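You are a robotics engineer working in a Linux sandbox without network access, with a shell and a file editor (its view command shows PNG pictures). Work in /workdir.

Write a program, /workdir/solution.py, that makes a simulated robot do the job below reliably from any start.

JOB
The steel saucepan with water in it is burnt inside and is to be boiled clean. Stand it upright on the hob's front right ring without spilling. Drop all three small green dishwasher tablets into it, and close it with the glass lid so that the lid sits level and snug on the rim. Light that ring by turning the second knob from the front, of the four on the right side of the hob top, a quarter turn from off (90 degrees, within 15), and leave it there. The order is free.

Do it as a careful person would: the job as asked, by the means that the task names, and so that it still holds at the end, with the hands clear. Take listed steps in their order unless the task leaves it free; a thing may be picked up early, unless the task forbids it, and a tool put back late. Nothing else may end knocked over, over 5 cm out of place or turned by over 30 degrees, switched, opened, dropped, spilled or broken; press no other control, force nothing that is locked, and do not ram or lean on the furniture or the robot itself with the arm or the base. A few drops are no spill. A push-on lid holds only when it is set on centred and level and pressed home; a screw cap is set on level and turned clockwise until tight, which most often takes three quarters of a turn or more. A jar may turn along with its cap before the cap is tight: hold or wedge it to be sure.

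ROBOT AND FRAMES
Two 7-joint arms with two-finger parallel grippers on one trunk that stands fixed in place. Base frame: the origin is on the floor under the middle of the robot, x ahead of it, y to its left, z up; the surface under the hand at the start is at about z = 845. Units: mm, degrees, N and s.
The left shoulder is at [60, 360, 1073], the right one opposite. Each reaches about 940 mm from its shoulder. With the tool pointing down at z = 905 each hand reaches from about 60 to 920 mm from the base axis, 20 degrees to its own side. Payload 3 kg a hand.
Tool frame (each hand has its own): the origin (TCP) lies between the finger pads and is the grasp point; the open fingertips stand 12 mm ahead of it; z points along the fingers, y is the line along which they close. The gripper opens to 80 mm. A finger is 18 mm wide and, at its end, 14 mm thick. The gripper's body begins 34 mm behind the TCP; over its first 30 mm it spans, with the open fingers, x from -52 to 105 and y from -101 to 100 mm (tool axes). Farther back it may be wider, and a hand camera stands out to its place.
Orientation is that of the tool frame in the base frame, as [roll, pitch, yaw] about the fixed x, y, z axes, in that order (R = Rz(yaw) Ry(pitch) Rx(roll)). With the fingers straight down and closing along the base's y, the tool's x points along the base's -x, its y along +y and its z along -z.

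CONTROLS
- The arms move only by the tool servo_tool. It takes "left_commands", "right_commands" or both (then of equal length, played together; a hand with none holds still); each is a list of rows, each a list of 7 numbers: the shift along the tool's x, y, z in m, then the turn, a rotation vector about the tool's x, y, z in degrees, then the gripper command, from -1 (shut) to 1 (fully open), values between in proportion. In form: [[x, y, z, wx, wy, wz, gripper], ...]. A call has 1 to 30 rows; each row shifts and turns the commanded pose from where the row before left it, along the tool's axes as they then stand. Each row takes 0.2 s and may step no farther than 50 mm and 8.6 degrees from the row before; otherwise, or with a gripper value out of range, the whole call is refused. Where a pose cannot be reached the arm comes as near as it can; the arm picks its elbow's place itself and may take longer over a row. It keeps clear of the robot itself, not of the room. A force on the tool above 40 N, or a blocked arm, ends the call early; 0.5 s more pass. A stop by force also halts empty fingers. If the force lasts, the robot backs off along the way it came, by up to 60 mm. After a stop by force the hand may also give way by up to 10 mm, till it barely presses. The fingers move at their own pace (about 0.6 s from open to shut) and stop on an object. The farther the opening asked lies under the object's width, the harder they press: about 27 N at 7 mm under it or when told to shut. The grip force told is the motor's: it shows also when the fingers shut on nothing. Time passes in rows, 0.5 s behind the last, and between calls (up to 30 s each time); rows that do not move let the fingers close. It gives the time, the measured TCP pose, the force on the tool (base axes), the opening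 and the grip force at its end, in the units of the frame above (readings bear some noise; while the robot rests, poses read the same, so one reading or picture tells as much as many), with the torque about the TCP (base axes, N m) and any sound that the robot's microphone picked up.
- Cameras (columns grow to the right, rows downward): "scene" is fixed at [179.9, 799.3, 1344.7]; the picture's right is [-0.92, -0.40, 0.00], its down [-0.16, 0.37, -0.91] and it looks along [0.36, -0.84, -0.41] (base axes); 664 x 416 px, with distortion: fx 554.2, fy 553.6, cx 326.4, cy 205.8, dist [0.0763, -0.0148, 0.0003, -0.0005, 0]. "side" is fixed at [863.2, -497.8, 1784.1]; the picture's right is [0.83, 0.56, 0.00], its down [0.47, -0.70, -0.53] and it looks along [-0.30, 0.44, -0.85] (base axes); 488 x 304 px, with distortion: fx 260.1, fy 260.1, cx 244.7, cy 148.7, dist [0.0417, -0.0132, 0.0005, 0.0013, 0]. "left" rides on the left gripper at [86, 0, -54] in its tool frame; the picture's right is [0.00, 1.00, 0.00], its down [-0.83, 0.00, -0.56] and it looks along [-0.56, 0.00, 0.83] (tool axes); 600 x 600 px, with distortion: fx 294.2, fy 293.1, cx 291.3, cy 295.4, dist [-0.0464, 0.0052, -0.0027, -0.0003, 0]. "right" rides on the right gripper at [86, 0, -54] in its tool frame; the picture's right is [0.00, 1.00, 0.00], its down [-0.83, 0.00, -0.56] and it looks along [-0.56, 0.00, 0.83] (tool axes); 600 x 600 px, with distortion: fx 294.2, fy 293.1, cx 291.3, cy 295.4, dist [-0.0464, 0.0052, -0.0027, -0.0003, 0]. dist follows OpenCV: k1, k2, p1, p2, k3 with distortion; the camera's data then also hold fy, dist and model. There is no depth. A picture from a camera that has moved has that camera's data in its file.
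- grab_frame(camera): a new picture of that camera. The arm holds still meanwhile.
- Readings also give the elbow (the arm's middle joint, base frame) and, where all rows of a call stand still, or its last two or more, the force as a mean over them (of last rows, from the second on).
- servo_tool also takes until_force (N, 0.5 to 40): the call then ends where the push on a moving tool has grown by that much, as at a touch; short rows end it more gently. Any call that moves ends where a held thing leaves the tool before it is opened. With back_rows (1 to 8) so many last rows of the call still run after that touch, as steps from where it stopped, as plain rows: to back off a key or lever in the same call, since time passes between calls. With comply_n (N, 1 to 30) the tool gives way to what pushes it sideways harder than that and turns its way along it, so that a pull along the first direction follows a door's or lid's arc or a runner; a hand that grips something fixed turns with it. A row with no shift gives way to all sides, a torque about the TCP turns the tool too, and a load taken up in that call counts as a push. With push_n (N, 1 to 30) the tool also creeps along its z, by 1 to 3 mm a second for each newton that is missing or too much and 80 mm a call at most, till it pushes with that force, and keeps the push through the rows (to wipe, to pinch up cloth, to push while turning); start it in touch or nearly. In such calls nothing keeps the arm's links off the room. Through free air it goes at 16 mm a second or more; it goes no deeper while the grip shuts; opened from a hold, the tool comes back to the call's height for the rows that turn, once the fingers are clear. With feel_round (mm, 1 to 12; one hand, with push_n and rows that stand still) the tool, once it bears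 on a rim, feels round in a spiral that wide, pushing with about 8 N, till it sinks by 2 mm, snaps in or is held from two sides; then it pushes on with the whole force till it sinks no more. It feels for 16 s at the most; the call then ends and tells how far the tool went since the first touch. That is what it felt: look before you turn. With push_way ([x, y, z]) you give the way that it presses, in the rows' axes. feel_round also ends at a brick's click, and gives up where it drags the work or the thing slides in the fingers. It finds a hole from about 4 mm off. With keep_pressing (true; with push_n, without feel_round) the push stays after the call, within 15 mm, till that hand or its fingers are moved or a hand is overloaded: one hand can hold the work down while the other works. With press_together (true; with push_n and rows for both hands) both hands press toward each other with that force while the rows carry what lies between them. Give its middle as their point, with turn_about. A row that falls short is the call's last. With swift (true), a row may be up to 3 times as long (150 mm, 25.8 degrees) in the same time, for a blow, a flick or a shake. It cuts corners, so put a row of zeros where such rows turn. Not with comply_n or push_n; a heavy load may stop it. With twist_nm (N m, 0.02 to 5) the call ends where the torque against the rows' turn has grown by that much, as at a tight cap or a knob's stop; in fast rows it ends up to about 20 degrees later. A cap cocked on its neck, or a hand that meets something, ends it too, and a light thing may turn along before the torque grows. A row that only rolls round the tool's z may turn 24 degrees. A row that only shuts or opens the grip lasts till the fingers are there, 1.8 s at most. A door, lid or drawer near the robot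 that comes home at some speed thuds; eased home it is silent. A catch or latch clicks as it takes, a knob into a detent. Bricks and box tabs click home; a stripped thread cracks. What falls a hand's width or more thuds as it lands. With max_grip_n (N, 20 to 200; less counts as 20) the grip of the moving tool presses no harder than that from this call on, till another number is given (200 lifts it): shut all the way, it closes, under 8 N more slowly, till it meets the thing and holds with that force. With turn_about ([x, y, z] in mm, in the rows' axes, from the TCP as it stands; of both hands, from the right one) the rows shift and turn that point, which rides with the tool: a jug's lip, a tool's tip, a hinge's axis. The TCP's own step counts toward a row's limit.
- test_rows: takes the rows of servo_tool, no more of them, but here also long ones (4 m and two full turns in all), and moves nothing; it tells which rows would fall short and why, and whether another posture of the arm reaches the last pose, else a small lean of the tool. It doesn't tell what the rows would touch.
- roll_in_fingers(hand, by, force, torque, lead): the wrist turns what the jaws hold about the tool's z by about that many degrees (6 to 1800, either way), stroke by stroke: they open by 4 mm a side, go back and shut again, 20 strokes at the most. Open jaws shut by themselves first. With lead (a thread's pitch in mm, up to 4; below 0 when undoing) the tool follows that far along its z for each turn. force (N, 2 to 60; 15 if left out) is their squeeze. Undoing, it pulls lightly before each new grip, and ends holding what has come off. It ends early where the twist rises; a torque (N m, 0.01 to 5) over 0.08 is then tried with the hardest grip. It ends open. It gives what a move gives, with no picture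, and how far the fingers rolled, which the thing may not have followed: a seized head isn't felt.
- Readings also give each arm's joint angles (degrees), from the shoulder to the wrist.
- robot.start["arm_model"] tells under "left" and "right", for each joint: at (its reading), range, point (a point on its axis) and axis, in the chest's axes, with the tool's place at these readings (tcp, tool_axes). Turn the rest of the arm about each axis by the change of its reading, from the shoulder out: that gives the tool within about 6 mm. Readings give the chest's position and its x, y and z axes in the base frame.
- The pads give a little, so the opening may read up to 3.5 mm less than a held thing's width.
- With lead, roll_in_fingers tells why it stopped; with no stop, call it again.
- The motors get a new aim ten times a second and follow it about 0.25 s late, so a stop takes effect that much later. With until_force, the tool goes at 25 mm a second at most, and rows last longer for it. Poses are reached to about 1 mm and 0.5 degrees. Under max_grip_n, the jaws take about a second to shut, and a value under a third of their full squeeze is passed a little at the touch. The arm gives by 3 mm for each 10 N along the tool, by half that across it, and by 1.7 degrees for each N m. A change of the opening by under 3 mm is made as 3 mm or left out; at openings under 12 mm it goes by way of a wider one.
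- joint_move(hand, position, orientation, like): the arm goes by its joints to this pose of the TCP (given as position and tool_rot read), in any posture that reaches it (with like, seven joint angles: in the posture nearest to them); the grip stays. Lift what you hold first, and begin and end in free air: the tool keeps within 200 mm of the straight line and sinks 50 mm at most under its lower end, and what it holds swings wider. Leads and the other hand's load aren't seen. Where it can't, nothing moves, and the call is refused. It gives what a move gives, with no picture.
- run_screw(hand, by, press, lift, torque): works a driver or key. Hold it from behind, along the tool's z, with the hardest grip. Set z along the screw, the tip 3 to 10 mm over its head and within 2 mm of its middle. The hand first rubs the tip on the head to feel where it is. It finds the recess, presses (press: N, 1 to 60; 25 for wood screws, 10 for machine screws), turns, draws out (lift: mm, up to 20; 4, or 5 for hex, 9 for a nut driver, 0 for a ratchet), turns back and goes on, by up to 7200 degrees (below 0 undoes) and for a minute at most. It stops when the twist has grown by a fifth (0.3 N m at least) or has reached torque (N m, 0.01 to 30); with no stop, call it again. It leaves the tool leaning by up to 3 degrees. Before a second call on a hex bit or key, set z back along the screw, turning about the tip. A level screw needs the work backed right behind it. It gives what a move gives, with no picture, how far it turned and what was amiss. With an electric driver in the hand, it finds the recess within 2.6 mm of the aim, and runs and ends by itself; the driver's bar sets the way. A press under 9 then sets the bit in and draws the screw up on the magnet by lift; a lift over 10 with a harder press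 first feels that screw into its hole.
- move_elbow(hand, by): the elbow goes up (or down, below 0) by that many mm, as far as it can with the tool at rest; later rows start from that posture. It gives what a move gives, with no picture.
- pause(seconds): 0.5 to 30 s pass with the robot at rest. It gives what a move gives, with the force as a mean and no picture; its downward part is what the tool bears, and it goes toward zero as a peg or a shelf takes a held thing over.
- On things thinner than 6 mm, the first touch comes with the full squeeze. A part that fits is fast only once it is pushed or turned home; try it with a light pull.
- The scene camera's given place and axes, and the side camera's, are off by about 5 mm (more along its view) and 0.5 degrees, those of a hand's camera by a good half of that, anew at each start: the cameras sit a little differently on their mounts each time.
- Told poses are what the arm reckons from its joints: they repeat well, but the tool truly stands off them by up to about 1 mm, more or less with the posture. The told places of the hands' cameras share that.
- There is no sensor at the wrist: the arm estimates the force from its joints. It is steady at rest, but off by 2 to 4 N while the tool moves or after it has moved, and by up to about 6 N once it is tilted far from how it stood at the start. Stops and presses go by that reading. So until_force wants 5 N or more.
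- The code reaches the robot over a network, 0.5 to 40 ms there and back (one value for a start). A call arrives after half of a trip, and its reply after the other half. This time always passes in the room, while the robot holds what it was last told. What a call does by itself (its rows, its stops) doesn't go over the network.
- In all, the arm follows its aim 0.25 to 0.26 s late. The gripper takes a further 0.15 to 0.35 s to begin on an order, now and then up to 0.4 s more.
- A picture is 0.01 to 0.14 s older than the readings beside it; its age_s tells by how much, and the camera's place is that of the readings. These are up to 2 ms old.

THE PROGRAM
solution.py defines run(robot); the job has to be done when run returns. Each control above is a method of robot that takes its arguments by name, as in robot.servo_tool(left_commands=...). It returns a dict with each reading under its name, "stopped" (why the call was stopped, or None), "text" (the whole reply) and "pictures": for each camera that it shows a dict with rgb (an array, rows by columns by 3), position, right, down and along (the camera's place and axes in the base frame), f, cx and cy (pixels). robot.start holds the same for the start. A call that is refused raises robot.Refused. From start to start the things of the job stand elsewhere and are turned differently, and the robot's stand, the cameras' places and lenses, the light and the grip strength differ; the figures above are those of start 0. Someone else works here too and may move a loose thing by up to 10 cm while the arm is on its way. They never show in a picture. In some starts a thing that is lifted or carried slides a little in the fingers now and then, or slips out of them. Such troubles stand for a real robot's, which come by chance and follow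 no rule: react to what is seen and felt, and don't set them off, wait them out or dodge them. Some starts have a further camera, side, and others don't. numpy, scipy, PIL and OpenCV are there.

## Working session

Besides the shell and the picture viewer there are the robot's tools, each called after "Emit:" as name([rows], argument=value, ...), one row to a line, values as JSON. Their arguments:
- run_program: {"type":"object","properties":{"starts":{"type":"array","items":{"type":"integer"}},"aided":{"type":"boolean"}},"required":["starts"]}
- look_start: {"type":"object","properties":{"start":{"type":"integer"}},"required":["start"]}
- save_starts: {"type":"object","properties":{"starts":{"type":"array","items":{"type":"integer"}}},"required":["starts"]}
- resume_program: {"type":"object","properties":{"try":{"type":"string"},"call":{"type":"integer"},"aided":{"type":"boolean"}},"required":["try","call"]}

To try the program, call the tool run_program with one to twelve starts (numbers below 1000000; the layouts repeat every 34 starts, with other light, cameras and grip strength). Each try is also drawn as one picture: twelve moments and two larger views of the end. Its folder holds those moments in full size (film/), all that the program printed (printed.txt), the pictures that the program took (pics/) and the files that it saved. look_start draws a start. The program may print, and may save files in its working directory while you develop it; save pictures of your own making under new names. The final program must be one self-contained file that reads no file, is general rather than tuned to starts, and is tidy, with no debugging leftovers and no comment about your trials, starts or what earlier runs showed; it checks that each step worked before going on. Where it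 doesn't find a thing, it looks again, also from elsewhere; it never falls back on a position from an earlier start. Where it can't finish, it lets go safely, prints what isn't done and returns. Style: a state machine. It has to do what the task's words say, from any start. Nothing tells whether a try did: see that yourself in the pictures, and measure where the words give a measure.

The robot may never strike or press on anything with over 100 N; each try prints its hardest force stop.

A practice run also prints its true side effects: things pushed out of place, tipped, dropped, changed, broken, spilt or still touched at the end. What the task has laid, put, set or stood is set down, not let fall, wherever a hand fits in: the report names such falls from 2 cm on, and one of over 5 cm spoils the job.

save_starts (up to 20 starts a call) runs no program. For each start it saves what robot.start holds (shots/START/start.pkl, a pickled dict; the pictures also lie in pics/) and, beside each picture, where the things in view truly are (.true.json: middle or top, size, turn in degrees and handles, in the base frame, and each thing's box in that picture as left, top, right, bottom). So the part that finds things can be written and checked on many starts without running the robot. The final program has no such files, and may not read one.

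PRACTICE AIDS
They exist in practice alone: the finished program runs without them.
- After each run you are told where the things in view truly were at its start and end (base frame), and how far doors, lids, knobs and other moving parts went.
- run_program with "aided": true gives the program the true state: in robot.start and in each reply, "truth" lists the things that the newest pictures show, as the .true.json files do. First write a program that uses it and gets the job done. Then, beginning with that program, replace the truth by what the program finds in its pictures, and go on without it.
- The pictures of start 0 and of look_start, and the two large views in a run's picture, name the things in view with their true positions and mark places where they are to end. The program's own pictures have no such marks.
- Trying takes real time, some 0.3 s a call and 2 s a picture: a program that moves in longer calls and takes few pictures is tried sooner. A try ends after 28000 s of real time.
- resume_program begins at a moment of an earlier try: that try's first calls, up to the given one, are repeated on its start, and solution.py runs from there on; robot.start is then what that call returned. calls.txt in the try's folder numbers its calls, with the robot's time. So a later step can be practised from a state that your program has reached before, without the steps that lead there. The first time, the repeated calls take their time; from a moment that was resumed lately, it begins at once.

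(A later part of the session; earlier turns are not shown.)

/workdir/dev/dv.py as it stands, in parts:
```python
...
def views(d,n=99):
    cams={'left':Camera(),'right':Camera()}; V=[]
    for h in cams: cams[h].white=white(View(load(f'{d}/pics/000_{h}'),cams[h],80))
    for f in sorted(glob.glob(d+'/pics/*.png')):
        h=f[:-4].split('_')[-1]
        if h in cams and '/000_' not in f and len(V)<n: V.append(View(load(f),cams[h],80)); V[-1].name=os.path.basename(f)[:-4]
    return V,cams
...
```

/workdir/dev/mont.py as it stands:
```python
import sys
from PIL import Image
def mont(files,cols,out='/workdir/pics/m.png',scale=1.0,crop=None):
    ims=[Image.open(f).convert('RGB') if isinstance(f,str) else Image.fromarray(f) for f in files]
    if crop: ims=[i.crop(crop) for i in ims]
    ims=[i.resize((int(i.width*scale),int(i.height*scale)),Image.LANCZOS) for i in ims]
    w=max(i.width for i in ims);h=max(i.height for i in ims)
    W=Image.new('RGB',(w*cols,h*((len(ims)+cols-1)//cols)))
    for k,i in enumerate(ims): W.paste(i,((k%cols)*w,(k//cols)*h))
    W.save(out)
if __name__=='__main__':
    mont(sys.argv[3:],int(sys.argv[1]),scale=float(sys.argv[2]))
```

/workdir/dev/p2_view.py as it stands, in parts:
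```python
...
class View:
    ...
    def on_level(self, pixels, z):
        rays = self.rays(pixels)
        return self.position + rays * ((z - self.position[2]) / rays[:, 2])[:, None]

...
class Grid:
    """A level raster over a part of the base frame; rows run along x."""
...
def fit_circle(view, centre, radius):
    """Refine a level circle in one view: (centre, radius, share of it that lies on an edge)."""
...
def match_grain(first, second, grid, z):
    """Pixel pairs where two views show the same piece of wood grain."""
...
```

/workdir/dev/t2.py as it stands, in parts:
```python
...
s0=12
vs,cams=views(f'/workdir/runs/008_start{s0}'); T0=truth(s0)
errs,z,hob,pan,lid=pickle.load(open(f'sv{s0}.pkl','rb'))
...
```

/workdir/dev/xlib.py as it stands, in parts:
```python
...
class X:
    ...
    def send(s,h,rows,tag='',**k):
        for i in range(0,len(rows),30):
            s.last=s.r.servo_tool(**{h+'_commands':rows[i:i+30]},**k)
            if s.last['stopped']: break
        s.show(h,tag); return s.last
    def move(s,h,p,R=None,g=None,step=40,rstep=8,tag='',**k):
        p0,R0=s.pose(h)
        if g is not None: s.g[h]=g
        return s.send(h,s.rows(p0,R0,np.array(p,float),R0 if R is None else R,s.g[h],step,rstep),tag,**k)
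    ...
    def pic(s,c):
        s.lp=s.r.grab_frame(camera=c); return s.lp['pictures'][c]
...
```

View /workdir/pics/m.png

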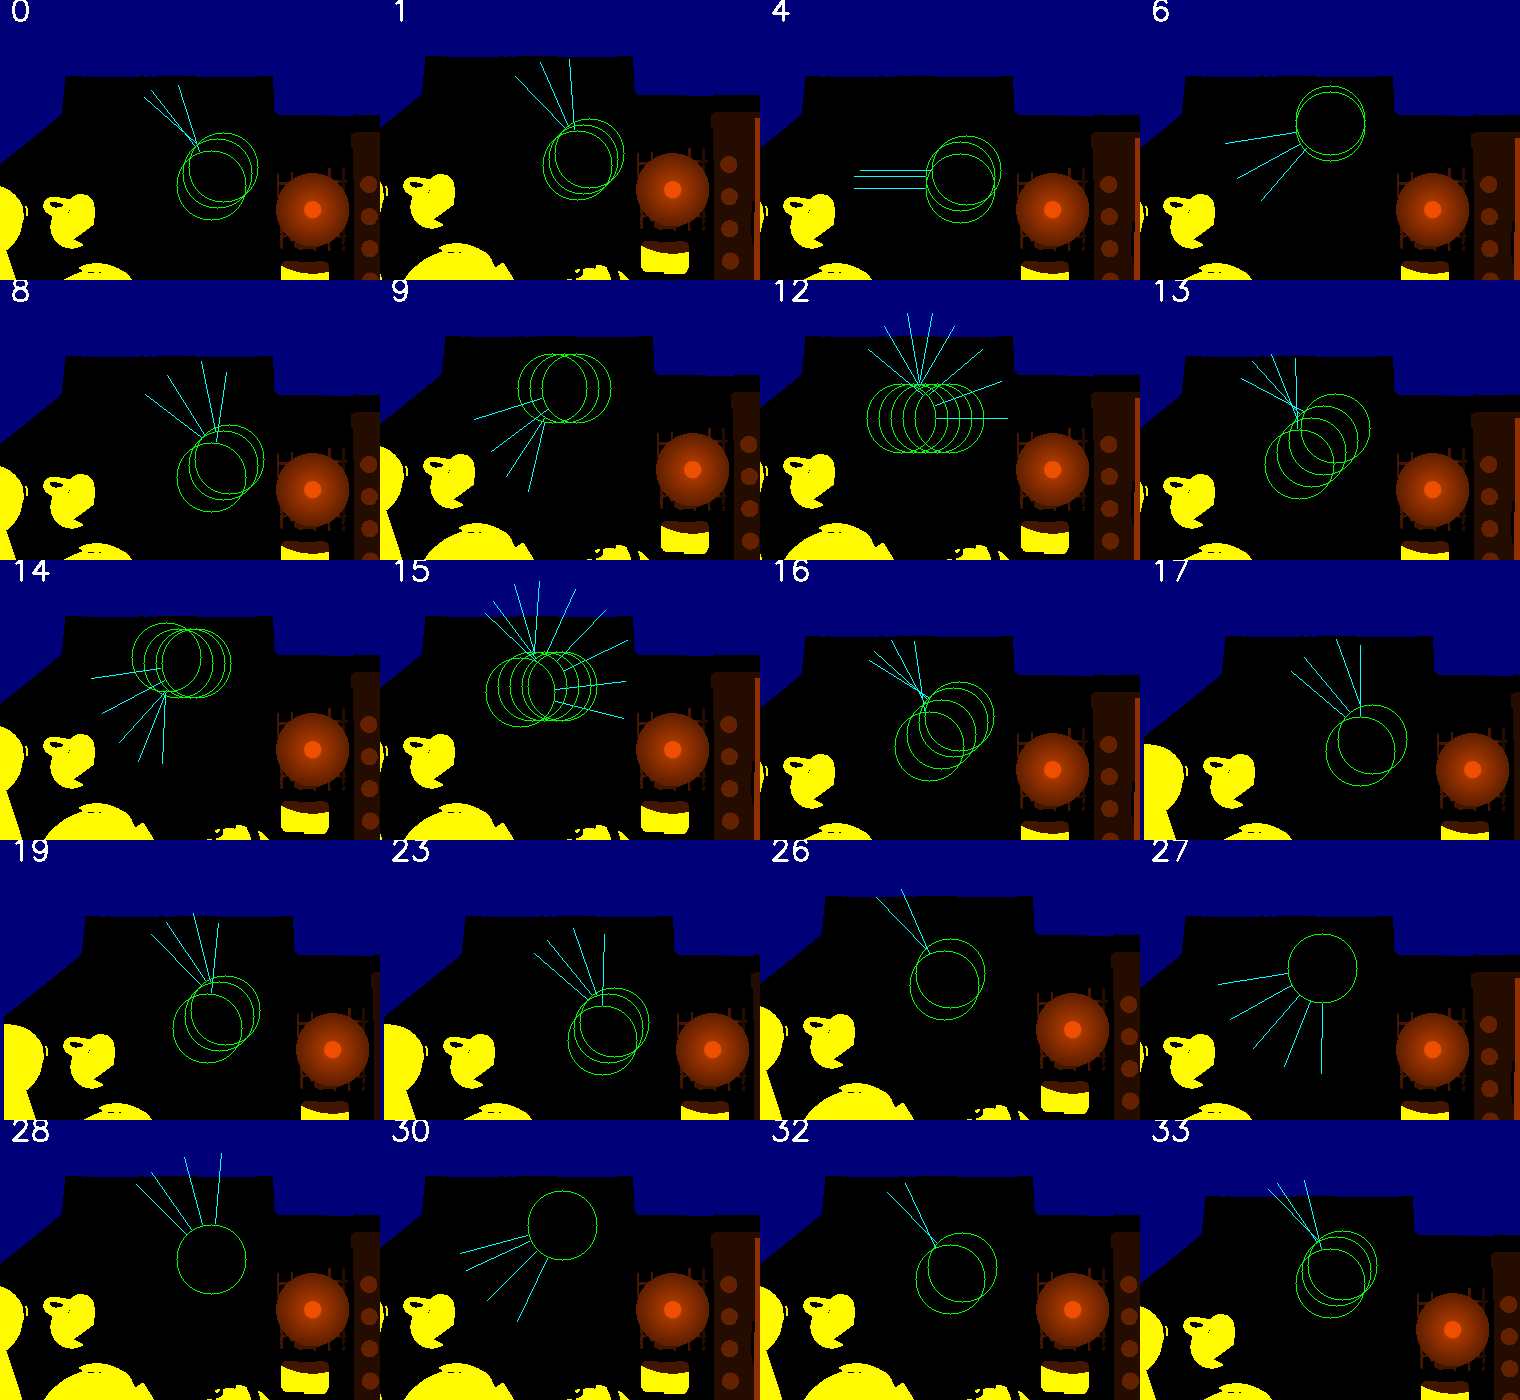

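```bash
cd /workdir/dev && cat > dbg.py <<'E'


# ===== development shim
np.set_printoptions(precision=1, suppress=True, linewidth=200)
def _log(*a):
    with open('log.txt','a') as f: print(*a,file=f)
def _wrap_fn(name):
    f=globals()[name]
    def g(*a,**k):
        r=f(*a,**k); 
        if name=='plan_tablet_grasp' and r: _log('    ',name,r.hand.side,r.pose,r.width,r.opening)
        elif name=='fit_tilted_circle': _log('    ',name,np.round(r[0],2).tolist(),np.degrees(r[1][:2]).round(2).tolist(),round(r[2],2))
        elif name=='find_rim' and r is not None: _log('    ',name,r,np.round(fit_circle(a[0],r,PAN_R)[1:],2).tolist())
        elif name=='plan_slide': _log('    ',name,len(r),r[-1])
        else: _log('    ',name,r)
        return r
    globals()[name]=g
for _n in 'calibrate find_hob find_pan find_lid find_rim read_knob count_in_pan plan_tablet_grasp plan_slide fit_tilted_circle'.split(): _wrap_fn(_n)
def _wrap_state(name):
    f=getattr(Job,name)
    def g(self,*a):
        _log('==',name,self.arms.reading['time'])
        try: r=f(self,*a)
        except Trouble as t: _log('   TROUBLE',t); raise
        if name=='survey': _log('    ',self.scene.tablets,[h.camera.error for h in self.arms.hands])
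        if name=='look_at_pan': _log('    ',self.scene.pan)
        return r
    g.__name__=name; setattr(Job,name,g)
for _n in [n for n in vars(Job) if callable(getattr(Job,n)) and n not in ('__init__','run','choose')]: _wrap_state(_n)
class _R:
    def __init__(s,r): s.r=r; s.start=r.start; s.Refused=r.Refused; s.n=0
    def __getattr__(s,name):
        def call(**k):
            o=getattr(s.r,name)(**k); s.n+=1
            hs=[h for h in ('left','right') if h+'_commands' in k or k.get('hand')==h]
            if name=='grab_frame': _log(f'  {s.n} pic',k['camera'])
            for h in hs:
                if h+'_position' in o: _log(f'  {s.n} {h[0]} n{len(k.get(h+"_commands",[]))} t{o["time"]}',o[h+'_position'],o[h+'_tool_rot'],'F',o[h+'_contact_force'],'gap',o[h+'_finger_gap'],'ez',round(o[h+'_elbow'][2]),o['stopped'] or '',*[l for l in o['text'].split('\n') if 'sound' in l or 'hear' in l or 'feel' in l])
            return o
        return call
def run(robot):
    Job(_R(robot)).run()
E
cat > build.sh <<'E'
#!/bin/bash
cd /workdir/dev
cat p[1-9]_*.py > /workdir/solution.py
[ "$1" = dbg ] && cat dbg.py >> /workdir/solution.py
python3 -m py_compile /workdir/solution.py && wc -l /workdir/solution.py
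E
chmod +x build.sh; ./build.sh dbg
```

```text
1238 /workdir/solution.py
```

Emit:
run_program(starts=[0,9,21])

```text
start 0: the program ran to its end; ended at 409 s after 244 calls; force stops 0; side effects: none; picture: runs/010_start0/film.png
truly, at the start (base frame, mm): saucepan middle [566.0, -298.0, 894.0], turned -162.0 degrees; front right ring top [643.0, 297.0, 893.0], turned -90.0 degrees; dishwasher tablet middle [526.0, 8.0, 852.0], turned 148.0 degrees; dishwasher tablet middle [484.0, 164.0, 852.0], turned -61.0 degrees; dishwasher tablet middle [478.0, -75.0, 852.0], turned -178.0 degrees; saucepan lid middle [700.0, -21.0, 894.0], turned -90.0 degrees; front right hob knob middle [724.0, 124.0, 864.0], turned to 0.0 degrees (shut 0.0, open 160.0); hood visor middle [823.0, 369.0, 1523.0], slid to 0.0 (shut 0.0, open 140.0); medium burner cap middle [643.0, 297.0, 878.0], turned -90.0 degrees; front left hob knob middle [643.0, 124.0, 864.0], turned to 0.0 degrees (shut 0.0, open 160.0); steel trivet middle [701.0, -21.0, 855.0], turned -90.0 degrees; pan support middle [762.0, 298.0, 871.0], turned -90.0 degrees
truly, at the end (base frame, mm): saucepan middle [599.0, 232.0, 942.0], turned -125.0 degrees; front right ring top [643.0, 297.0, 893.0], turned -90.0 degrees; dishwasher tablet middle [678.0, 301.0, 905.0], turned 171.0 degrees; dishwasher tablet middle [633.0, 281.0, 905.0], turned -42.0 degrees; dishwasher tablet middle [617.0, 330.0, 905.0], turned -163.0 degrees; saucepan lid middle [642.0, 289.0, 1012.0], turned 30.0 degrees; front right hob knob middle [724.0, 124.0, 864.0], turned to 89.1 degrees (shut 0.0, open 160.0); large burner cap middle [641.0, 527.0, 878.0], turned -90.0 degrees; mug middle [690.0, -610.0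, 892.0], turned -120.0 degrees; medium burner cap middle [643.0, 297.0, 878.0], turned -90.0 degrees; pan support middle [762.0, 525.0, 871.0], turned -90.0 degrees
truly, parts that move: front right hob knob turns from 0 (shut) to 160 (open) degrees: 0 at the start, 0 to 89.2 on the way, 89.1 at the end; hood visor slides from 0 (shut) to 140 (open) mm: 0 at the start, 0 to 0 on the way, 0 at the end; front left hob knob turns from 0 (shut) to 160 (open) degrees: 0 at the start, 0 to 0 on the way, 0 at the end; back left hob knob turns from 0 (shut) to 160 (open) degrees: 0 at the start, 0 to 0 on the way, 0 at the end; oven temperature dial turns from 0 (shut) to 260 (open) degrees: 0 at the start, 0 to 0 on the way, 0 at the end; back right hob knob turns from 0 (shut) to 160 (open) degrees: 0 at the start, 0 to 0 on the way, 0 at the end; oven mode dial turns from 0 (shut) to 200 (open) degrees: 0 at the start, 0 to 0 on the way, 0 at the end; top drawer slides from 0 (shut) to 475 (open) mm: 0 at the start, 0 to 0 on the way, 0 at the end
place_lid: the lid does not show in the fingers
Not done: lid on

start 9: the program ran to its end; ended at 238 s after 96 calls; force stops 0; side effects: none; picture: runs/010_start9/film.png
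truly, at the start (base frame, mm): saucepan middle [531.0, -388.0, 894.0], turned -13.0 degrees; front right ring top [593.0, 297.0, 893.0], turned -90.0 degrees; dishwasher tablet middle [470.0, 52.0, 852.0], turned -157.0 degrees; dishwasher tablet middle [436.0, -88.0, 852.0], turned 15.0 degrees; dishwasher tablet middle [335.0, -171.0, 852.0], turned -6.0 degrees; saucepan lid middle [650.0, -21.0, 894.0], turned -90.0 degrees; front right hob knob middle [674.0, 124.0, 864.0], turned to 0.0 degrees (shut 0.0, open 160.0); front left hob knob middle [593.0, 124.0, 864.0], turned to 0.0 degrees (shut 0.0, open 160.0); medium burner cap middle [593.0, 297.0, 878.0], turned -90.0 degrees; steel trivet middle [651.0, -21.0, 855.0], turned -90.0 degrees; back left hob knob middle [754.0, 124.0, 864.0], turned to 0.0 degrees (shut 0.0, open 160.0); pan support middle [712.0, 298.0, 871.0], turned -90.0 degrees; mug middle [640.0, -610.0, 892.0], turned -120.0 degrees; back right hob knob middle [834.0, 124.0, 864.0], turned to 0.0 degrees (shut 0.0, open 160.0); small burner cap middle [834.0, 301.0, 878.0], turned -90.0 degrees; kettle lid middle [904.0, -234.0, 982.0], turned 110.0 degrees
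truly, at the end (base frame, mm): saucepan middle [531.0, -388.0, 894.0], turned -13.0 degrees; front right ring top [593.0, 297.0, 893.0], turned -90.0 degrees; dishwasher tablet middle [470.0, 52.0, 852.0], turned -157.0 degrees; dishwasher tablet middle [436.0, -88.0, 852.0], turned 15.0 degrees; dishwasher tablet middle [335.0, -171.0, 852.0], turned -6.0 degrees; saucepan lid middle [650.0, -21.0, 894.0], turned -90.0 degrees; front right hob knob middle [674.0, 124.0, 864.0], turned to 0.0 degrees (shut 0.0, open 160.0); large burner cap middle [591.0, 527.0, 878.0], turned -90.0 degrees; mug middle [640.0, -610.0, 892.0], turned -120.0 degrees; pan support middle [712.0, 525.0, 871.0], turned -90.0 degrees; oven timer dial middle [419.0, 567.0, 756.0], turned to 0.0 degrees (shut 0.0, open 270.0); medium burner cap middle [593.0, 297.0, 878.0], turned -90.0 degrees; cereal bowl middle [650.0, -780.0, 879.0], turned -90.0 degrees; oven mode dial middle [419.0, 403.0, 756.0], turned to 0.0 degrees (shut 0.0, open 200.0)
truly, parts that move: front right hob knob turns from 0 (shut) to 160 (open) degrees: 0 at the start, 0 to 0 on the way, 0 at the end; front left hob knob turns from 0 (shut) to 160 (open) degrees: 0 at the start, 0 to 0 on the way, 0 at the end; back left hob knob turns from 0 (shut) to 160 (open) degrees: 0 at the start, 0 to 0 on the way, 0 at the end; back right hob knob turns from 0 (shut) to 160 (open) degrees: 0 at the start, 0 to 0 on the way, 0 at the end; hood visor slides from 0 (shut) to 140 (open) mm: 0 at the start, 0 to 0 on the way, 0 at the end; oven timer dial turns from 0 (shut) to 270 (open) degrees: 0 at the start, 0 to 0 on the way, 0 at the end; oven mode dial turns from 0 (shut) to 200 (open) degrees: 0 at the start, 0 to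 0 on the way, 0 at the end; top drawer slides from 0 (shut) to 475 (open) mm: 0 at the start, 0 to 0 on the way, 0 at the end
fetch_tablet: the right hand met something on its way down
fetch_tablet: the right hand met something on its way down
fetch_tablet: the right hand met something on its way down
fetch_tablet: the right hand met something on its way down
fetch_tablet: the right hand met something on its way down
Not done: three tablets in the pan, pan on the ring, ring lit, lid on

start 21: the program ran to its end; ended at 241 s after 96 calls; force stops 0; side effects: none; picture: runs/010_start21/film.png
truly, at the start (base frame, mm): saucepan middle [650.0, -333.0, 894.0], turned -90.0 degrees; front right ring top [643.0, 297.0, 893.0], turned -90.0 degrees; dishwasher tablet middle [477.0, 70.0, 852.0], turned 170.0 degrees; dishwasher tablet middle [431.0, -264.0, 852.0], turned -80.0 degrees; dishwasher tablet middle [471.0, -201.0, 852.0], turned -151.0 degrees; saucepan lid middle [700.0, -21.0, 894.0], turned -90.0 degrees; front right hob knob middle [724.0, 124.0, 864.0], turned to 0.0 degrees (shut 0.0, open 160.0); front left hob knob middle [643.0, 124.0, 864.0], turned to 0.0 degrees (shut 0.0, open 160.0); medium burner cap middle [643.0, 297.0, 878.0], turned -90.0 degrees; back left hob knob middle [804.0, 124.0, 864.0], turned to 0.0 degrees (shut 0.0, open 160.0); pan support middle [762.0, 298.0, 871.0], turned -90.0 degrees; steel trivet middle [701.0, -21.0, 855.0], turned -90.0 degrees; back right hob knob middle [884.0, 124.0, 864.0], turned to 0.0 degrees (shut 0.0, open 160.0); small burner cap middle [884.0, 301.0, 878.0], turned -90.0 degrees; tablet tub middle [865.0, -40.0, 855.0], turned -90.0 degrees; ignition button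 middle [950.0, 124.0, 859.0], slid to -0.0 (shut 0.0, open 3.0)
truly, at the end (base frame, mm): saucepan middle [650.0, -333.0, 894.0], turned -90.0 degrees; front right ring top [643.0, 297.0, 893.0], turned -90.0 degrees; dishwasher tablet middle [477.0, 70.0, 852.0], turned 170.0 degrees; dishwasher tablet middle [431.0, -264.0, 852.0], turned -80.0 degrees; dishwasher tablet middle [471.0, -201.0, 852.0], turned -151.0 degrees; saucepan lid middle [700.0, -21.0, 894.0], turned -90.0 degrees; front right hob knob middle [724.0, 124.0, 864.0], turned to 0.0 degrees (shut 0.0, open 160.0); large burner cap middle [641.0, 527.0, 878.0], turned -90.0 degrees; mug middle [690.0, -610.0, 892.0], turned -120.0 degrees; oven timer dial middle [469.0, 567.0, 756.0], turned to 0.0 degrees (shut 0.0, open 270.0); medium burner cap middle [643.0, 297.0, 878.0], turned -90.0 degrees; oven mode dial middle [469.0, 403.0, 756.0], turned to 0.0 degrees (shut 0.0, open 200.0); pan support middle [762.0, 525.0, 871.0], turned -90.0 degrees
truly, parts that move: front right hob knob turns from 0 (shut) to 160 (open) degrees: 0 at the start, 0 to 0 on the way, 0 at the end; front left hob knob turns from 0 (shut) to 160 (open) degrees: 0 at the start, 0 to 0 on the way, 0 at the end; back left hob knob turns from 0 (shut) to 160 (open) degrees: 0 at the start, 0 to 0 on the way, 0 at the end; back right hob knob turns from 0 (shut) to 160 (open) degrees: 0 at the start, 0 to 0 on the way, 0 at the end; ignition button slides from 0 (shut) to 3 (open) mm: -0 at the start, -0 to -0 on the way, -0 at the end; oven temperature dial turns from 0 (shut) to 260 (open) degrees: 0 at the start, 0 to 0 on the way, 0 at the end; oven timer dial turns from 0 (shut) to 270 (open) degrees: 0 at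 the start, 0 to 0 on the way, 0 at the end; oven mode dial turns from 0 (shut) to 200 (open) degrees: 0 at the start, 0 to 0 on the way, 0 at the end
fetch_tablet: the right hand met something on its way down
fetch_tablet: the right hand met something on its way down
fetch_tablet: the right hand met something on its way down
fetch_tablet: the right hand met something on its way down
fetch_tablet: the right hand met something on its way down
Not done: three tablets in the pan, pan on the ring, ring lit, lid on
```

```bash
cd /workdir; cut -c1-230 runs/010_start9/log.txt | sed -n 1,45p | sed 's/np.float64//g; s/array//g'; echo; grep -B6 -m1 TROUBLE runs/010_start21/log.txt | cut -c1-250
```

```text
== survey 0.0
  1 r n5 t2.7 [440.3, -549.5, 1173.4] [180.0, 0.0, -180.0] F [-0.6, -0.1, -0.8] gap 80.1 ez 1393 
  2 l n4 t4.8 [577.0, 288.7, 1162.2] [180.0, -9.9, 180.0] F [-1.6, 1.6, 0.6] gap 80.1 ez 1390 
  3 pic left
  4 l n15 t9.3 [576.3, 50.1, 1137.4] [180.0, -9.9, 70.1] F [-0.7, 1.3, 0.2] gap 80.1 ez 1372 
  5 pic left
  6 l n15 t13.2 [439.5, 550.4, 1172.3] [-179.8, 0.1, -179.7] F [-1.2, 0.7, 0.1] gap 80.1 ez 1393 
  7 r n10 t16.5 [491.7, -112.0, 1149.8] [179.9, -19.9, 179.9] F [0.4, -0.2, -1.1] gap 80.1 ez 1389 
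  8 pic right
  9 r n7 t18.9 [509.0, -413.6, 1149.3] [179.8, -20.0, -164.9] F [-1.5, -1.9, -0.8] gap 80.1 ez 1397 
  10 pic right
  11 r n10 t22.4 [650.0, -470.8, 1162.8] [-179.9, -10.3, -90.1] F [-0.5, -1.0, -0.7] gap 80.1 ez 1379 
  12 pic right
  13 r n8 t24.6 [643.8, -226.1, 1162.0] [-179.8, -10.3, -30.0] F [0.1, -1.0, 0.4] gap 80.1 ez 1386 
  14 pic right
     calibrate 834.0609145983912
     find_hob Hob(ring=([592. , 298. , 882.1]), knobs=([[591.5, 124.5, 867.1],
       [672. , 124.5, 867.1],
       [752.5, 124.5, 867.1],
       [833. , 124.5, 867.1]]), yaw=(0.0))
     find_pan Pan(rim=([ 452.5, -367.5,  927.1]), yaw=(-13.0))
     find_lid [650.5 -17.  862.1]
     count_in_pan 0
     [Tablet(top=([437.1, -86.2, 848.1]), yaw=105.25512027740479), Tablet(top=([ 336.9, -168.1,  848.1]), yaw=84.2894058227539), Tablet(top=([472.9,  54.2, 848.1]), yaw=112.38013648986816)] [([ 1.8, -6.7, 12.8,
== fetch_tablet 24.6
     plan_tablet_grasp right Pose(position=([475.2,  48.6, 849.1]), yaw=112.38013648986816, lean=0, roll=0.0) 26.0 46.0
  15 r n10 t54.6 [454.1, 100.1, 990.7] [-179.8, -14.9, -67.7] F [-0.3, -0.8, -0.5] gap 80.1 ez 1343 
  16 pic right
     plan_tablet_grasp right Pose(position=([472.8,  47. , 849.1]), yaw=113.1985912322998, lean=0, roll=0.0) 26.0 46.0
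  17 r n6 t57.2 [472.9, 47.4, 893.9] [-179.8, -0.1, -66.8] F [0.8, -0.6, 0.4] gap 45.9 ez 1340 
  18 r n5 t59.7 [473.1, 46.6, 857.5] [-179.9, -0.1, -66.8] F [-1.2, 0.6, -0.6] gap 45.9 ez 1325 stopped in row 5 (right hand): the force on the tool changed by as much as was asked; the commanded pose now lies on the row's line, a
   TROUBLE the right hand met something on its way down
== recover 59.7
== free_hands 59.7
  19 r n3 t60.9 [472.7, 46.2, 994.8] [-179.8, -0.1, -66.8] F [-1.3, 0.1, -1.2] gap 45.9 ez 1369 
== survey 60.9
  20 r n16 t65.4 [439.7, -548.9, 1173.7] [179.9, 0.0, 179.9] F [-0.3, -1.1, -0.7] gap 45.9 ez 1394 
  21 l n6 t67.1 [543.3, 318.1, 1162.8] [-180.0, -9.9, -179.7] F [-1.0, 2.1, 1.0] gap 80.1 ez 1397 
  22 pic left
  23 l n15 t70.8 [542.9, 79.4, 1137.0] [-179.8, -9.9, 70.1] F [-1.5, 1.0, 1.9] gap 80.1 ez 1387 
  24 pic left
  25 l n15 t75.1 [438.2, 548.1, 1171.5] [-179.6, 0.1, -180.0] F [-1.5, 1.4, -0.8] gap 80.1 ez 1394 
  26 r n11 t78.7 [458.9, -82.3, 1149.6] [179.9, -19.7, -179.9] F [-0.5, -0.3, -0.8] gap 80.1 ez 1392 
  27 pic right
  28 r n7 t81.5 [474.8, -384.5, 1149.4] [180.0, -20.1, -165.2] F [-1.8, -0.9, -1.7] gap 80.1 ez 1399 

     plan_tablet_grasp right Pose(position=array([478.2,  70.2, 849.8]), yaw=168.69007110595703, lean=0, roll=0.0) 36.0 56.0
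  15 r n10 t54.3 [428.4, 79.2, 991.3] [-180.0, -15.2, -11.3] F [-0.3, 0.7, 0.6] gap 79.9 ez 1376 
  16 pic right
     plan_tablet_grasp right Pose(position=array([478.1,  69.1, 849.8]), yaw=170.5376739501953, lean=0, roll=0.0) 36.0 56.0
  17 r n6 t56.8 [478.7, 69.7, 894.2] [-180.0, 0.0, -9.2] F [-0.5, -0.4, 0.9] gap 55.9 ez 1329 
  18 r n5 t59.2 [477.3, 68.8, 856.8] [-180.0, 0.0, -9.2] F [0.4, 0.6, 2.3] gap 55.9 ez 1314 stopped in row 5 (right hand): the force on the tool changed by as much as was asked; the commanded pose now lies on the row's line, as far along as the tool 
   TROUBLE the right hand met something on its way down
```

```bash
cd /workdir && cut -c1-170 runs/010_start0/log.txt | sed 's/np.float64//g; s/array//g' | awk '/== fetch_tablet/{c++} c>=3' | head -125
```

```text
== fetch_tablet 88.1
     plan_tablet_grasp right Pose(position=([478.3, -72.6, 863.2]), yaw=90.0, lean=0, roll=0.0) 26.0 46.0
  39 r n19 t93.0 [478.9, -21.2, 991.6] [179.9, -15.3, -90.1] F [-0.4, -0.8, -1.5] gap 80.0 ez 1372 
  40 pic right
     plan_tablet_grasp right Pose(position=([478.3, -74.6, 863.2]), yaw=90.0, lean=0, roll=0.0) 26.0 46.0
  41 r n5 t95.2 [478.3, -74.4, 908.9] [179.9, -0.1, -89.9] F [-0.6, 0.7, -0.3] gap 46.0 ez 1375 
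  42 r n5 t97.5 [478.5, -74.7, 862.9] [180.0, -0.1, -89.9] F [0.2, -0.5, 0.3] gap 46.0 ez 1361 
  43 r n1 t99.2 [478.5, -74.7, 862.9] [180.0, -0.1, -89.9] F [0.2, -0.5, 0.7] gap 25.3 ez 1361 
  44 r n3 t100.3 [477.5, -74.6, 892.8] [180.0, -0.1, -89.9] F [-0.6, 0.5, -2.7] gap 25.3 ez 1371 
== drop_tablet 100.3
  45 r n9 t102.6 [655.3, -235.8, 999.0] [179.9, -0.1, -101.6] F [-0.7, 0.4, -1.4] gap 25.3 ez 1358 
  46 pic right
     find_rim [ 644.7 -272.2  941.2] [89.76, 0.48]
  47 r n1 t104.0 [654.8, -233.7, 957.5] [-180.0, -0.1, -101.6] F [1.4, 0.0, -0.9] gap 25.3 ez 1350 
  48 r n4 t105.9 [654.0, -235.2, 923.4] [179.9, -0.1, -101.6] F [-0.7, 0.2, 0.2] gap 25.3 ez 1340 
  49 r n1 t107.0 [653.9, -235.3, 923.4] [179.9, -0.1, -101.6] F [-0.5, 0.3, 0.4] gap 37.4 ez 1341 
  50 r n2 t107.9 [655.1, -235.0, 998.2] [179.9, -0.1, -101.6] F [0.8, -1.0, -2.7] gap 37.4 ez 1359 
== check_tablets 107.9
== look_at_pan 107.9
  51 r n4 t109.4 [585.6, -268.7, 1157.8] [-179.9, -10.0, -101.5] F [-0.8, -0.4, 0.0] gap 80.0 ez 1392 
  52 pic right
     find_rim [ 646.5 -271.6  941.2] [88.4, 0.87]
     Pan(rim=([ 646.5, -271.6,  941.2]), yaw=(-162.0))
     count_in_pan 3
== slide_pan 109.4
== look_at_pan 109.4
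  53 r n8 t112.5 [602.7, -286.3, 1155.6] [-179.9, -10.1, -162.4] F [-0.2, 0.4, -1.1] gap 80.0 ez 1383 
  54 pic right
     find_rim [ 646.1 -270.9  941.2] [88.63, 0.88]
     Pan(rim=([ 646.1, -270.9,  941.2]), yaw=(-162.0))
     plan_slide 4 Pan(rim=([ 601.1, -240.9,  941.2]), yaw=(-132.0))
  55 r n6 t115.8 [512.9, -314.0, 977.4] [179.9, 0.0, -162.1] F [1.4, 0.7, 0.9] gap 55.9 ez 1397 
  56 r n5 t118.2 [513.1, -313.4, 930.9] [179.9, 0.0, -162.1] F [0.1, 0.3, -1.2] gap 55.9 ez 1392 
  57 r n1 t119.5 [513.0, -313.5, 930.6] [179.9, 0.0, -162.1] F [0.2, 0.1, -0.9] gap 20.2 ez 1392 
  58 r n24 t124.8 [507.5, -346.2, 930.9] [-179.8, 0.2, -132.9] F [1.2, -1.3, -1.1] gap 20.6 ez 1394 
  59 r n1 t126.1 [507.1, -345.0, 931.2] [-179.8, 0.2, -131.9] F [1.0, 0.2, -0.3] gap 55.5 ez 1394 
  60 r n2 t127.1 [507.4, -344.8, 992.4] [-179.8, 0.2, -131.9] F [-0.3, -0.1, -2.7] gap 55.5 ez 1399 
== look_at_pan 127.1
  61 r n6 t128.8 [569.9, -275.2, 1156.3] [-179.8, -9.9, -132.1] F [0.3, -0.1, -0.7] gap 80.0 ez 1393 
  62 pic right
     find_rim [ 605.3 -245.8  941.2] [88.57, 0.92]
     Pan(rim=([ 605.3, -245.8,  941.2]), yaw=(-134.5))
== light_ring 128.8
== turn_knob 128.8
  63 r n7 t131.3 [439.7, -549.7, 1172.8] [179.9, 0.2, 179.9] F [1.0, 0.2, -1.7] gap 80.0 ez 1390 
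  64 l n14 t134.8 [722.8, 63.5, 991.4] [-179.9, -20.0, 88.8] F [0.9, 0.8, 0.8] gap 80.0 ez 1239 
  65 pic left
     read_knob (([724.9, 123.9, 881.2]), (86.2218246459961))
  66 l n6 t136.7 [724.2, 123.8, 928.9] [179.9, 0.0, 86.4] F [0.5, 0.5, 1.6] gap 31.6 ez 1276 
  67 l n5 t139.0 [724.8, 124.6, 883.2] [-180.0, 0.0, 86.4] F [1.0, -0.1, 1.2] gap 31.6 ez 1259 
  68 l n1 t140.3 [724.1, 124.6, 882.6] [-180.0, 0.0, 86.9] F [-1.5, -0.4, 1.8] gap 10.9 ez 1259 
  69 l n18 t144.4 [723.7, 124.3, 882.6] [-180.0, 0.0, 176.2] F [-3.8, 2.7, 2.2] gap 10.9 ez 1264 
  70 l n1 t146.0 [723.8, 124.4, 882.6] [-180.0, 0.0, 176.1] F [1.7, 1.3, 1.0] gap 31.0 ez 1264 
  71 l n2 t146.9 [724.6, 124.6, 942.1] [-180.0, 0.0, 176.1] F [1.4, -0.4, 0.4] gap 31.0 ez 1285 
  72 l n15 t150.4 [721.9, 63.4, 992.0] [-180.0, -20.2, 89.0] F [1.0, 1.0, 0.6] gap 80.0 ez 1241 
  73 pic left
     read_knob (([725. , 125.1, 881.2]), (176.56325340271))
== carry_pan 150.4
  74 l n14 t154.7 [440.7, 548.7, 1171.9] [180.0, -0.1, 179.9] F [1.3, -0.1, 0.0] gap 80.0 ez 1394 
== look_at_pan 154.7
  75 r n7 t157.4 [573.3, -280.9, 1156.9] [-180.0, -10.0, -134.8] F [-0.3, -0.8, -1.3] gap 80.0 ez 1392 
  76 pic right
     find_rim [ 605.3 -245.6  941.2] [88.67, 0.87]
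     Pan(rim=([ 605.3, -245.6,  941.2]), yaw=(-134.5))
  77 r n6 t159.8 [471.9, -380.6, 976.1] [180.0, -0.1, -134.4] F [0.0, -0.3, -0.4] gap 55.9 ez 1399 
  78 r n5 t162.9 [472.4, -379.1, 931.5] [180.0, 0.1, -134.4] F [0.2, -1.0, 0.8] gap 55.9 ez 1398 
  79 l n19 t168.0 [662.1, -186.3, 972.5] [-179.9, 20.0, 135.9] F [1.1, -0.8, 0.6] gap 40.0 ez 1236 
  80 l n5 t170.4 [662.4, -187.7, 924.8] [-179.9, 20.0, 135.8] F [0.6, -0.6, 1.2] gap 40.0 ez 1216 
  81 l n1 t171.5 [662.0, -187.6, 925.0] [-179.2, 20.0, 134.9] F [-0.2, 0.6, 0.0] gap 5.1 ez 1216 
  82 r n1 t173.1 [472.5, -379.2, 931.7] [180.0, 0.1, -134.4] F [1.1, -0.6, -1.3] gap 23.7 ez 1398 
  83 l n5 t174.6 [662.1, -188.6, 944.4] [-179.2, 20.0, 134.9] F [-2.1, -0.5, -5.0] gap 5.2 ez 1224 
  83 r n5 t174.6 [473.2, -381.3, 950.6] [180.0, 0.2, -134.2] F [2.5, 1.6, -6.7] gap 23.7 ez 1399 
  84 l n30 t181.3 [678.8, 191.0, 1025.0] [-179.2, 19.9, 140.8] F [-3.2, -3.0, -5.0] gap 5.0 ez 1366 
  84 r n30 t181.3 [512.0, -20.9, 1031.1] [179.9, -0.2, -129.0] F [4.6, 1.2, -7.2] gap 23.7 ez 1380 
  85 l n13 t184.4 [686.9, 363.5, 997.6] [-179.1, 20.0, 143.4] F [-3.7, -2.3, -2.9] gap 5.0 ez 1365 
  85 r n13 t184.4 [529.7, 144.0, 1004.5] [-179.9, -0.1, -126.4] F [5.0, 2.7, -4.0] gap 23.7 ez 1312 
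  86 l n9 t186.7 [687.0, 362.7, 973.7] [-179.1, 19.6, 143.3] F [-1.1, -1.3, -4.5] gap 5.0 ez 1358 stopped in row 9 (left hand): the force on the tool changed by as much a
  86 r n9 t186.7 [529.6, 143.8, 980.4] [179.9, 0.2, -126.3] F [2.3, 2.5, -5.3] gap 23.7 ez 1307 stopped in row 9 (left hand): the force on the tool changed by as much as 
  87 l n1 t187.9 [688.3, 364.0, 973.9] [180.0, 20.1, 143.9] F [0.2, -0.3, -0.1] gap 39.0 ez 1359 
  88 r n1 t189.1 [528.5, 144.2, 980.4] [179.9, 0.2, -126.1] F [0.8, -1.3, -1.6] gap 55.6 ez 1308 
  89 l n3 t190.2 [687.7, 364.6, 1083.8] [180.0, 20.0, 144.0] F [0.6, -0.2, -0.2] gap 39.0 ez 1379 
  89 r n3 t190.2 [528.2, 143.7, 1089.8] [179.9, 0.3, -126.1] F [-0.5, -0.1, -0.9] gap 55.6 ez 1325 
== check_pan 190.2
  90 r n16 t194.7 [437.4, -548.3, 1173.8] [-179.8, -0.1, 180.0] F [0.2, 0.9, -0.9] gap 55.6 ez 1389 
  91 l n8 t197.6 [656.3, 237.7, 1124.6] [179.9, -20.0, 105.3] F [1.0, 1.8, 1.0] gap 80.0 ez 1353 
  92 pic left
     find_rim [639.8 296.5 989.2] [88.5, 0.88]
== fetch_lid 197.6
  93 l n8 t201.4 [685.3, -50.1, 1037.7] [-180.0, -10.0, 60.2] F [0.4, 0.4, 0.4] gap 80.0 ez 1248 
  94 pic left
     find_lid [703.4 -18.9 876.2]
  95 l n11 t204.7 [700.7, -20.8, 965.4] [-180.0, 0.1, 105.1] F [0.3, -0.6, 0.3] gap 70.0 ez 1244 
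  96 l n5 t207.0 [700.8, -20.6, 920.1] [-180.0, 0.1, 105.1] F [0.5, 0.7, 2.5] gap 70.0 ez 1231 
  97 l n1 t209.4 [700.6, -20.5, 919.9] [-180.0, 0.1, 105.0] F [0.5, 0.2, 2.2] gap 40.2 ez 1231 
== place_lid 209.4
  98 l n13 t212.6 [639.9, 296.2, 1077.6] [-179.9, 0.1, 105.1] F [0.4, -0.6, -1.3] gap 40.2 ez 1379 
  99 pic left
     fit_tilted_circle [640.97, 297.57, 1036.94] [0.11, -0.67] 0.57
  100 l n3 t213.9 [638.6, 295.3, 1046.3] [-180.0, 0.1, 105.1] F [1.1, 0.3, -2.3] gap 40.2 ez 1376 
  101 l n1 t214.6 [639.0, 294.5, 1045.4] [-180.0, 0.1, 105.1] F [0.9, 0.5, -1.8] gap 40.2 ez 1376 
  102 l n6 t216.3 [638.9, 295.5, 1035.0] [-179.9, 0.1, 105.1] F [1.0, 0.0, -2.0] gap 40.2 ez 1374 stopped in row 6 (left hand): the force on the tool changed by as much a
  103 l n1 t217.4 [639.0, 295.5, 1035.0] [-179.9, 0.1, 105.1] F [0.7, -0.4, 1.0] gap 70.2 ez 1374 
  104 l n2 t218.3 [637.9, 295.3, 1085.1] [-179.9, 0.1, 105.1] F [0.4, 0.0, -1.3] gap 70.2 ez 1380 
== check_lid 218.3
  105 l n3 t220.2 [656.9, 238.7, 1124.8] [-179.7, -19.7, 104.8] F [1.0, 0.5, 0.0] gap 80.0 ez 1353 
  106 pic left
     fit_tilted_circle [641.03, 293.2, 995.24] [1.32, -2.44] 0.93
== fetch_lid 220.2
  107 l n5 t222.5 [664.8, 271.8, 1152.9] [-179.8, -9.9, 135.1] F [0.6, -0.6, -0.2] gap 80.0 ez 1356 
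  108 pic left
     find_lid [638.3 301.  991.2]
  109 l n3 t224.2 [637.4, 301.0, 1080.0] [-179.7, 0.0, 134.8] F [1.6, -0.3, 0.1] gap 70.0 ez 1380 
  110 l n5 t227.3 [638.7, 299.8, 1035.6] [-179.7, 0.0, 134.8] F [0.8, 0.1, 1.1] gap 70.0 ez 1375 
  111 l n1 t228.6 [638.8, 299.7, 1035.3] [-179.8, 0.0, 134.8] F [-1.6, -0.8, 1.3] gap 40.0 ez 1375 
== place_lid 228.6
  112 l n7 t230.7 [640.1, 296.7, 1078.5] [-179.9, 0.0, 104.9] F [0.7, -0.2, -1.5] gap 40.0 ez 1379 
  113 pic left
     fit_tilted_circle [641.84, 295.21, 1037.17] [-0.08, -0.67] 0.55
  114 l n3 t232.0 [637.7, 297.7, 1046.0] [-179.9, -0.1, 104.9] F [0.9, -0.3, -1.6] gap 40.0 ez 1376 
  115 l n1 t232.7 [638.7, 298.7, 1046.4] [-179.9, -0.1, 105.0] F [0.7, 0.1, -2.2] gap 40.0 ez 1376 
  116 l n6 t234.4 [638.6, 298.8, 1035.5] [-179.8, 0.0, 104.9] F [1.0, 0.2, -1.7] gap 40.0 ez 1375 stopped in row 6 (left hand): the force on the tool changed by as much a
  117 l n1 t235.5 [637.9, 297.5, 1035.6] [-179.8, 0.0, 104.9] F [1.1, 0.6, 0.7] gap 70.0 ez 1375 
  118 l n2 t236.4 [638.4, 298.6, 1085.0] [-179.8, 0.0, 105.0] F [0.4, -1.2, -1.2] gap 70.0 ez 1380 
== check_lid 236.4
  119 l n3 t237.7 [655.9, 237.1, 1124.9] [180.0, -19.9, 105.3] F [0.3, 1.0, -1.0] gap 80.0 ez 1353 
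```

```bash
cd /workdir/dev && cat > t.py <<'E'
from dv import *
np.set_printoptions(precision=2)
for d in ('010_start9','010_start0','010_start21'):
    vs,cams=views('/workdir/runs/'+d,6); cams=list(cams.values())
    grid = Grid((250, -800), (900, 350), 1.25)
    pairs = [(a, b, match_grain(a, b, grid, 845.)) for a, b in itertools.combinations(vs, 2)]
    pairs = [p for p in pairs if p[2] is not None]
    import pickle; pickle.dump([(vs.index(a),vs.index(b),m) for a,b,m in pairs],open(f'/tmp/{d}.pkl','wb'))
    spread = np.r_[np.tile([2, 2, 2, 0.3, 0.3, 0.3], 2), 2]
    for fix in (0,1):
        def misfit(values):
            for camera, error in zip(cams, values[:-1].reshape(-1, 6)): camera.error = error
            level = 845 + values[-1]*(1-fix)
            misses = [(a.on_level(pa, level) - b.on_level(pb, level))[:, :2].ravel() / np.sqrt(len(pa) + 10) * 4 for a, b, (pa, pb) in pairs]
            return np.concatenate(misses + [values / spread * 0.3])
        r=least_squares(misfit, np.zeros(13), loss="soft_l1", f_scale=0.3, x_scale=spread); misfit(r.x)
        print(d,fix,r.x,round(r.cost,1))
        if d=='010_start9':
          for a,b,(pa,pb) in pairs:
            m=(a.on_level(pa,845+r.x[-1])-b.on_level(pb,845+r.x[-1]))[:,:2]
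            print('   ',a.name,b.name,len(pa),np.median(m,0),np.median(abs(m-np.median(m,0)),0),(np.linalg.norm(m,axis=1)>2.5).sum())
E
python3 t.py
```

```text
010_start9 0 [  1.77  -6.75  12.82  -0.28  -0.01   0.04  -1.54  -5.73  10.69  -0.07   0.04   0.3  -10.94] 31.4
    003_left 006_left 6 [-0.11 -0.11] [0.02 0.26] 0
    003_left 010_right 15 [-0.05 -0.12] [0.14 0.17] 0
    003_left 012_right 12 [-0.06  0.02] [0.08 0.24] 0
    003_left 015_right 7 [0.09 0.13] [0.06 0.44] 0
    003_left 017_right 9 [-0.03 -0.13] [0.16 0.13] 0
    006_left 010_right 195 [ 0.04 -0.04] [0.07 0.19] 12
    006_left 012_right 80 [0.04 0.13] [0.14 0.11] 1
    006_left 015_right 101 [0.07 0.12] [0.1  0.27] 0
    006_left 017_right 192 [-0.08 -0.01] [0.07 0.22] 11
    010_right 012_right 100 [-0.    0.05] [0.13 0.21] 1
    010_right 015_right 137 [0.04 0.17] [0.11 0.24] 0
    010_right 017_right 233 [-0.16 -0.01] [0.05 0.22] 5
    012_right 015_right 335 [ 0.25 -0.19] [0.06 0.16] 0
    012_right 017_right 232 [ 0.23 -0.15] [0.16 0.23] 4
    015_right 017_right 276 [-0.11  0.04] [0.1  0.22] 2
010_start9 1 [ 1.32 -1.21  2.42 -0.16  0.13 -0.04 -1.34 -2.66  0.17 -0.14 -0.04  0.32  0.  ] 52.2
    003_left 006_left 6 [0.28 0.22] [0.01 0.28] 0
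    003_left 010_right 15 [-0.27  0.1 ] [0.17 0.14] 0
    003_left 012_right 12 [-0.54  0.31] [0.05 0.18] 0
    003_left 015_right 7 [0.1  0.37] [0.08 0.57] 0
    003_left 017_right 9 [-0.35 -0.52] [0.14 0.18] 0
    006_left 010_right 195 [ 0.02 -0.  ] [0.2 0.2] 12
    006_left 012_right 80 [-0.32 -0.03] [0.18 0.1 ] 1
    006_left 015_right 101 [0.31 0.42] [0.2  0.33] 0
    006_left 017_right 192 [-0.24 -0.28] [0.17 0.29] 11
    010_right 012_right 100 [-0.25 -0.06] [0.08 0.15] 1
    010_right 015_right 137 [0.43 0.36] [0.09 0.23] 0
    010_right 017_right 233 [-0.27 -0.32] [0.06 0.21] 5
    012_right 015_right 335 [0.84 0.41] [0.21 0.18] 0
    012_right 017_right 232 [ 0.27 -0.24] [0.26 0.34] 6
    015_right 017_right 276 [-0.6  -0.52] [0.12 0.27] 2
010_start0 0 [ 2.86  1.05 -6.49 -0.08 -0.1   0.09  2.16  0.36  3.66 -0.01  0.23  0.07  3.2 ] 29.2
010_start0 1 [ 2.59 -0.32 -3.54 -0.09 -0.09  0.12  2.31 -0.71  6.64 -0.01  0.23  0.06  0.  ] 31.2
010_start21 0 [  0.09  -4.43   9.98  -0.2   -0.13   0.15  -1.42  -3.83   3.93  -0.17   0.21   0.12 -10.16] 26.2
010_start21 1 [ 0.45  0.29  0.46 -0.15 -0.12  0.06 -1.8  -0.79 -5.59 -0.22  0.2   0.14  0.  ] 49.8
```

```bash
cd /workdir && grep -n "" runs/010_start0/calls.txt | sed -n '118,135p' | cut -c1-200; grep -h "fit_tilted\|find_rim\|TROUBLE" runs/010_start0/log.txt | tail -22 | cut -c1-120; grep -m1 "stopped in" runs/010_start0/log.txt
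```

```text
118:118 236.4 s servo_tool
119:119 237.7 s servo_tool
120:120 237.7 s grab_frame
121:121 239.7 s servo_tool
122:122 239.7 s grab_frame
123:123 241.3 s servo_tool
124:124 243.7 s servo_tool
125:125 245.3 s servo_tool
126:126 247.2 s servo_tool
127:127 247.2 s grab_frame
128:128 248.4 s servo_tool
129:129 249.2 s servo_tool
130:130 250.8 s servo_tool
131:131 251.9 s servo_tool
132:132 252.9 s servo_tool
133:133 254.1 s servo_tool
134:134 254.1 s grab_frame
135:135 256.2 s servo_tool
     find_rim [ 605.3 -245.6  941.2] [88.67, 0.87]
     find_rim [639.8 296.5 989.2] [88.5, 0.88]
     fit_tilted_circle [640.97, 297.57, 1036.94] [0.11, -0.67] 0.57
     fit_tilted_circle [641.03, 293.2, 995.24] [1.32, -2.44] 0.93
     fit_tilted_circle [641.84, 295.21, 1037.17] [-0.08, -0.67] 0.55
     fit_tilted_circle [641.33, 292.75, 995.29] [2.03, -4.15] 0.88
     fit_tilted_circle [641.52, 293.17, 1037.39] [0.21, -0.69] 0.56
     fit_tilted_circle [641.63, 293.32, 995.02] [1.16, -3.61] 0.91
     fit_tilted_circle [641.85, 293.64, 1037.36] [0.05, -0.49] 0.54
     fit_tilted_circle [641.04, 292.69, 995.18] [1.77, -3.99] 0.88
     fit_tilted_circle [642.83, 293.83, 1036.25] [-0.41, -0.62] 0.57
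     fit_tilted_circle [641.42, 293.16, 995.19] [1.01, -3.56] 0.93
     fit_tilted_circle [641.7, 293.78, 1037.48] [-0.12, -0.6] 0.56
     fit_tilted_circle [642.17, 294.46, 994.39] [1.15, -3.08] 0.92
     fit_tilted_circle [643.4, 297.93, 1037.31] [0.46, 5.54] 0.38
     fit_tilted_circle [629.63, 303.61, 997.04] [-18.34, 13.71] 0.56
     fit_tilted_circle [643.65, 298.1, 1032.99] [2.65, -2.82] 0.26
   TROUBLE the lid does not show in the fingers
     fit_tilted_circle [638.13, 287.03, 1037.65] [-1.07, -5.15] 0.39
     fit_tilted_circle [635.82, 283.86, 994.37] [-9.55, -7.17] 0.67
     fit_tilted_circle [636.12, 287.15, 1036.43] [-4.0, -3.32] 0.35
     fit_tilted_circle [640.55, 279.68, 993.2] [1.63, -16.13] 0.6
  86 l n9 t186.7 [687.0, 362.7, 973.7] [-179.1, 19.6, 143.3] F [-1.1, -1.3, -4.5] gap 5.0 ez 1358 stopped in row 9 (left hand): the force on the tool changed by as much as was asked; the commanded pose now lies on the row's line, as far along as the tool got
```

```bash
cd /workdir && cat > dev/e7.py <<'E'
def run(robot):
    x=X(robot); h='left'; x.g[h]=-1
    x.show=lambda h,tag='': print(tag,x.last['time'],x.last[h+'_position'],x.last[h+'_contact_force'],x.last[h+'_ft_torque'],(x.last['stopped'] or '')[:60]) if tag else None
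    def T():
        x.pic('left'); print('   ',[(t['centre'],t.get('yaw'),t.get('tilt'),t.get('foot_top_z')) for t in x.lp['truth'] if t['name'] in('saucepan lid','saucepan')])
    T(); first=True
    for off in ([0,0],[0,3],[0,-3],[5,0],[-5,2]):
        p=np.array([639.5+off[0],297+off[1],1050])
        x.move(h,p); x.move(h,p-[0,0,24],step=4,until_force=6,tag='down'); 
        x.send(h,[[0,0,0,0,0,0,-1]]*3,push_n=10,feel_round=7,tag='feel')
        print([l for l in x.last['text'].split('\n') if not l.startswith(('left_','right_','time','chest','left j','right j'))])
        T(); x.move(h,[639.5,297,1060])
E
cat dev/xlib.py dev/e7.py > solution.py
```

```text
(no output)
```

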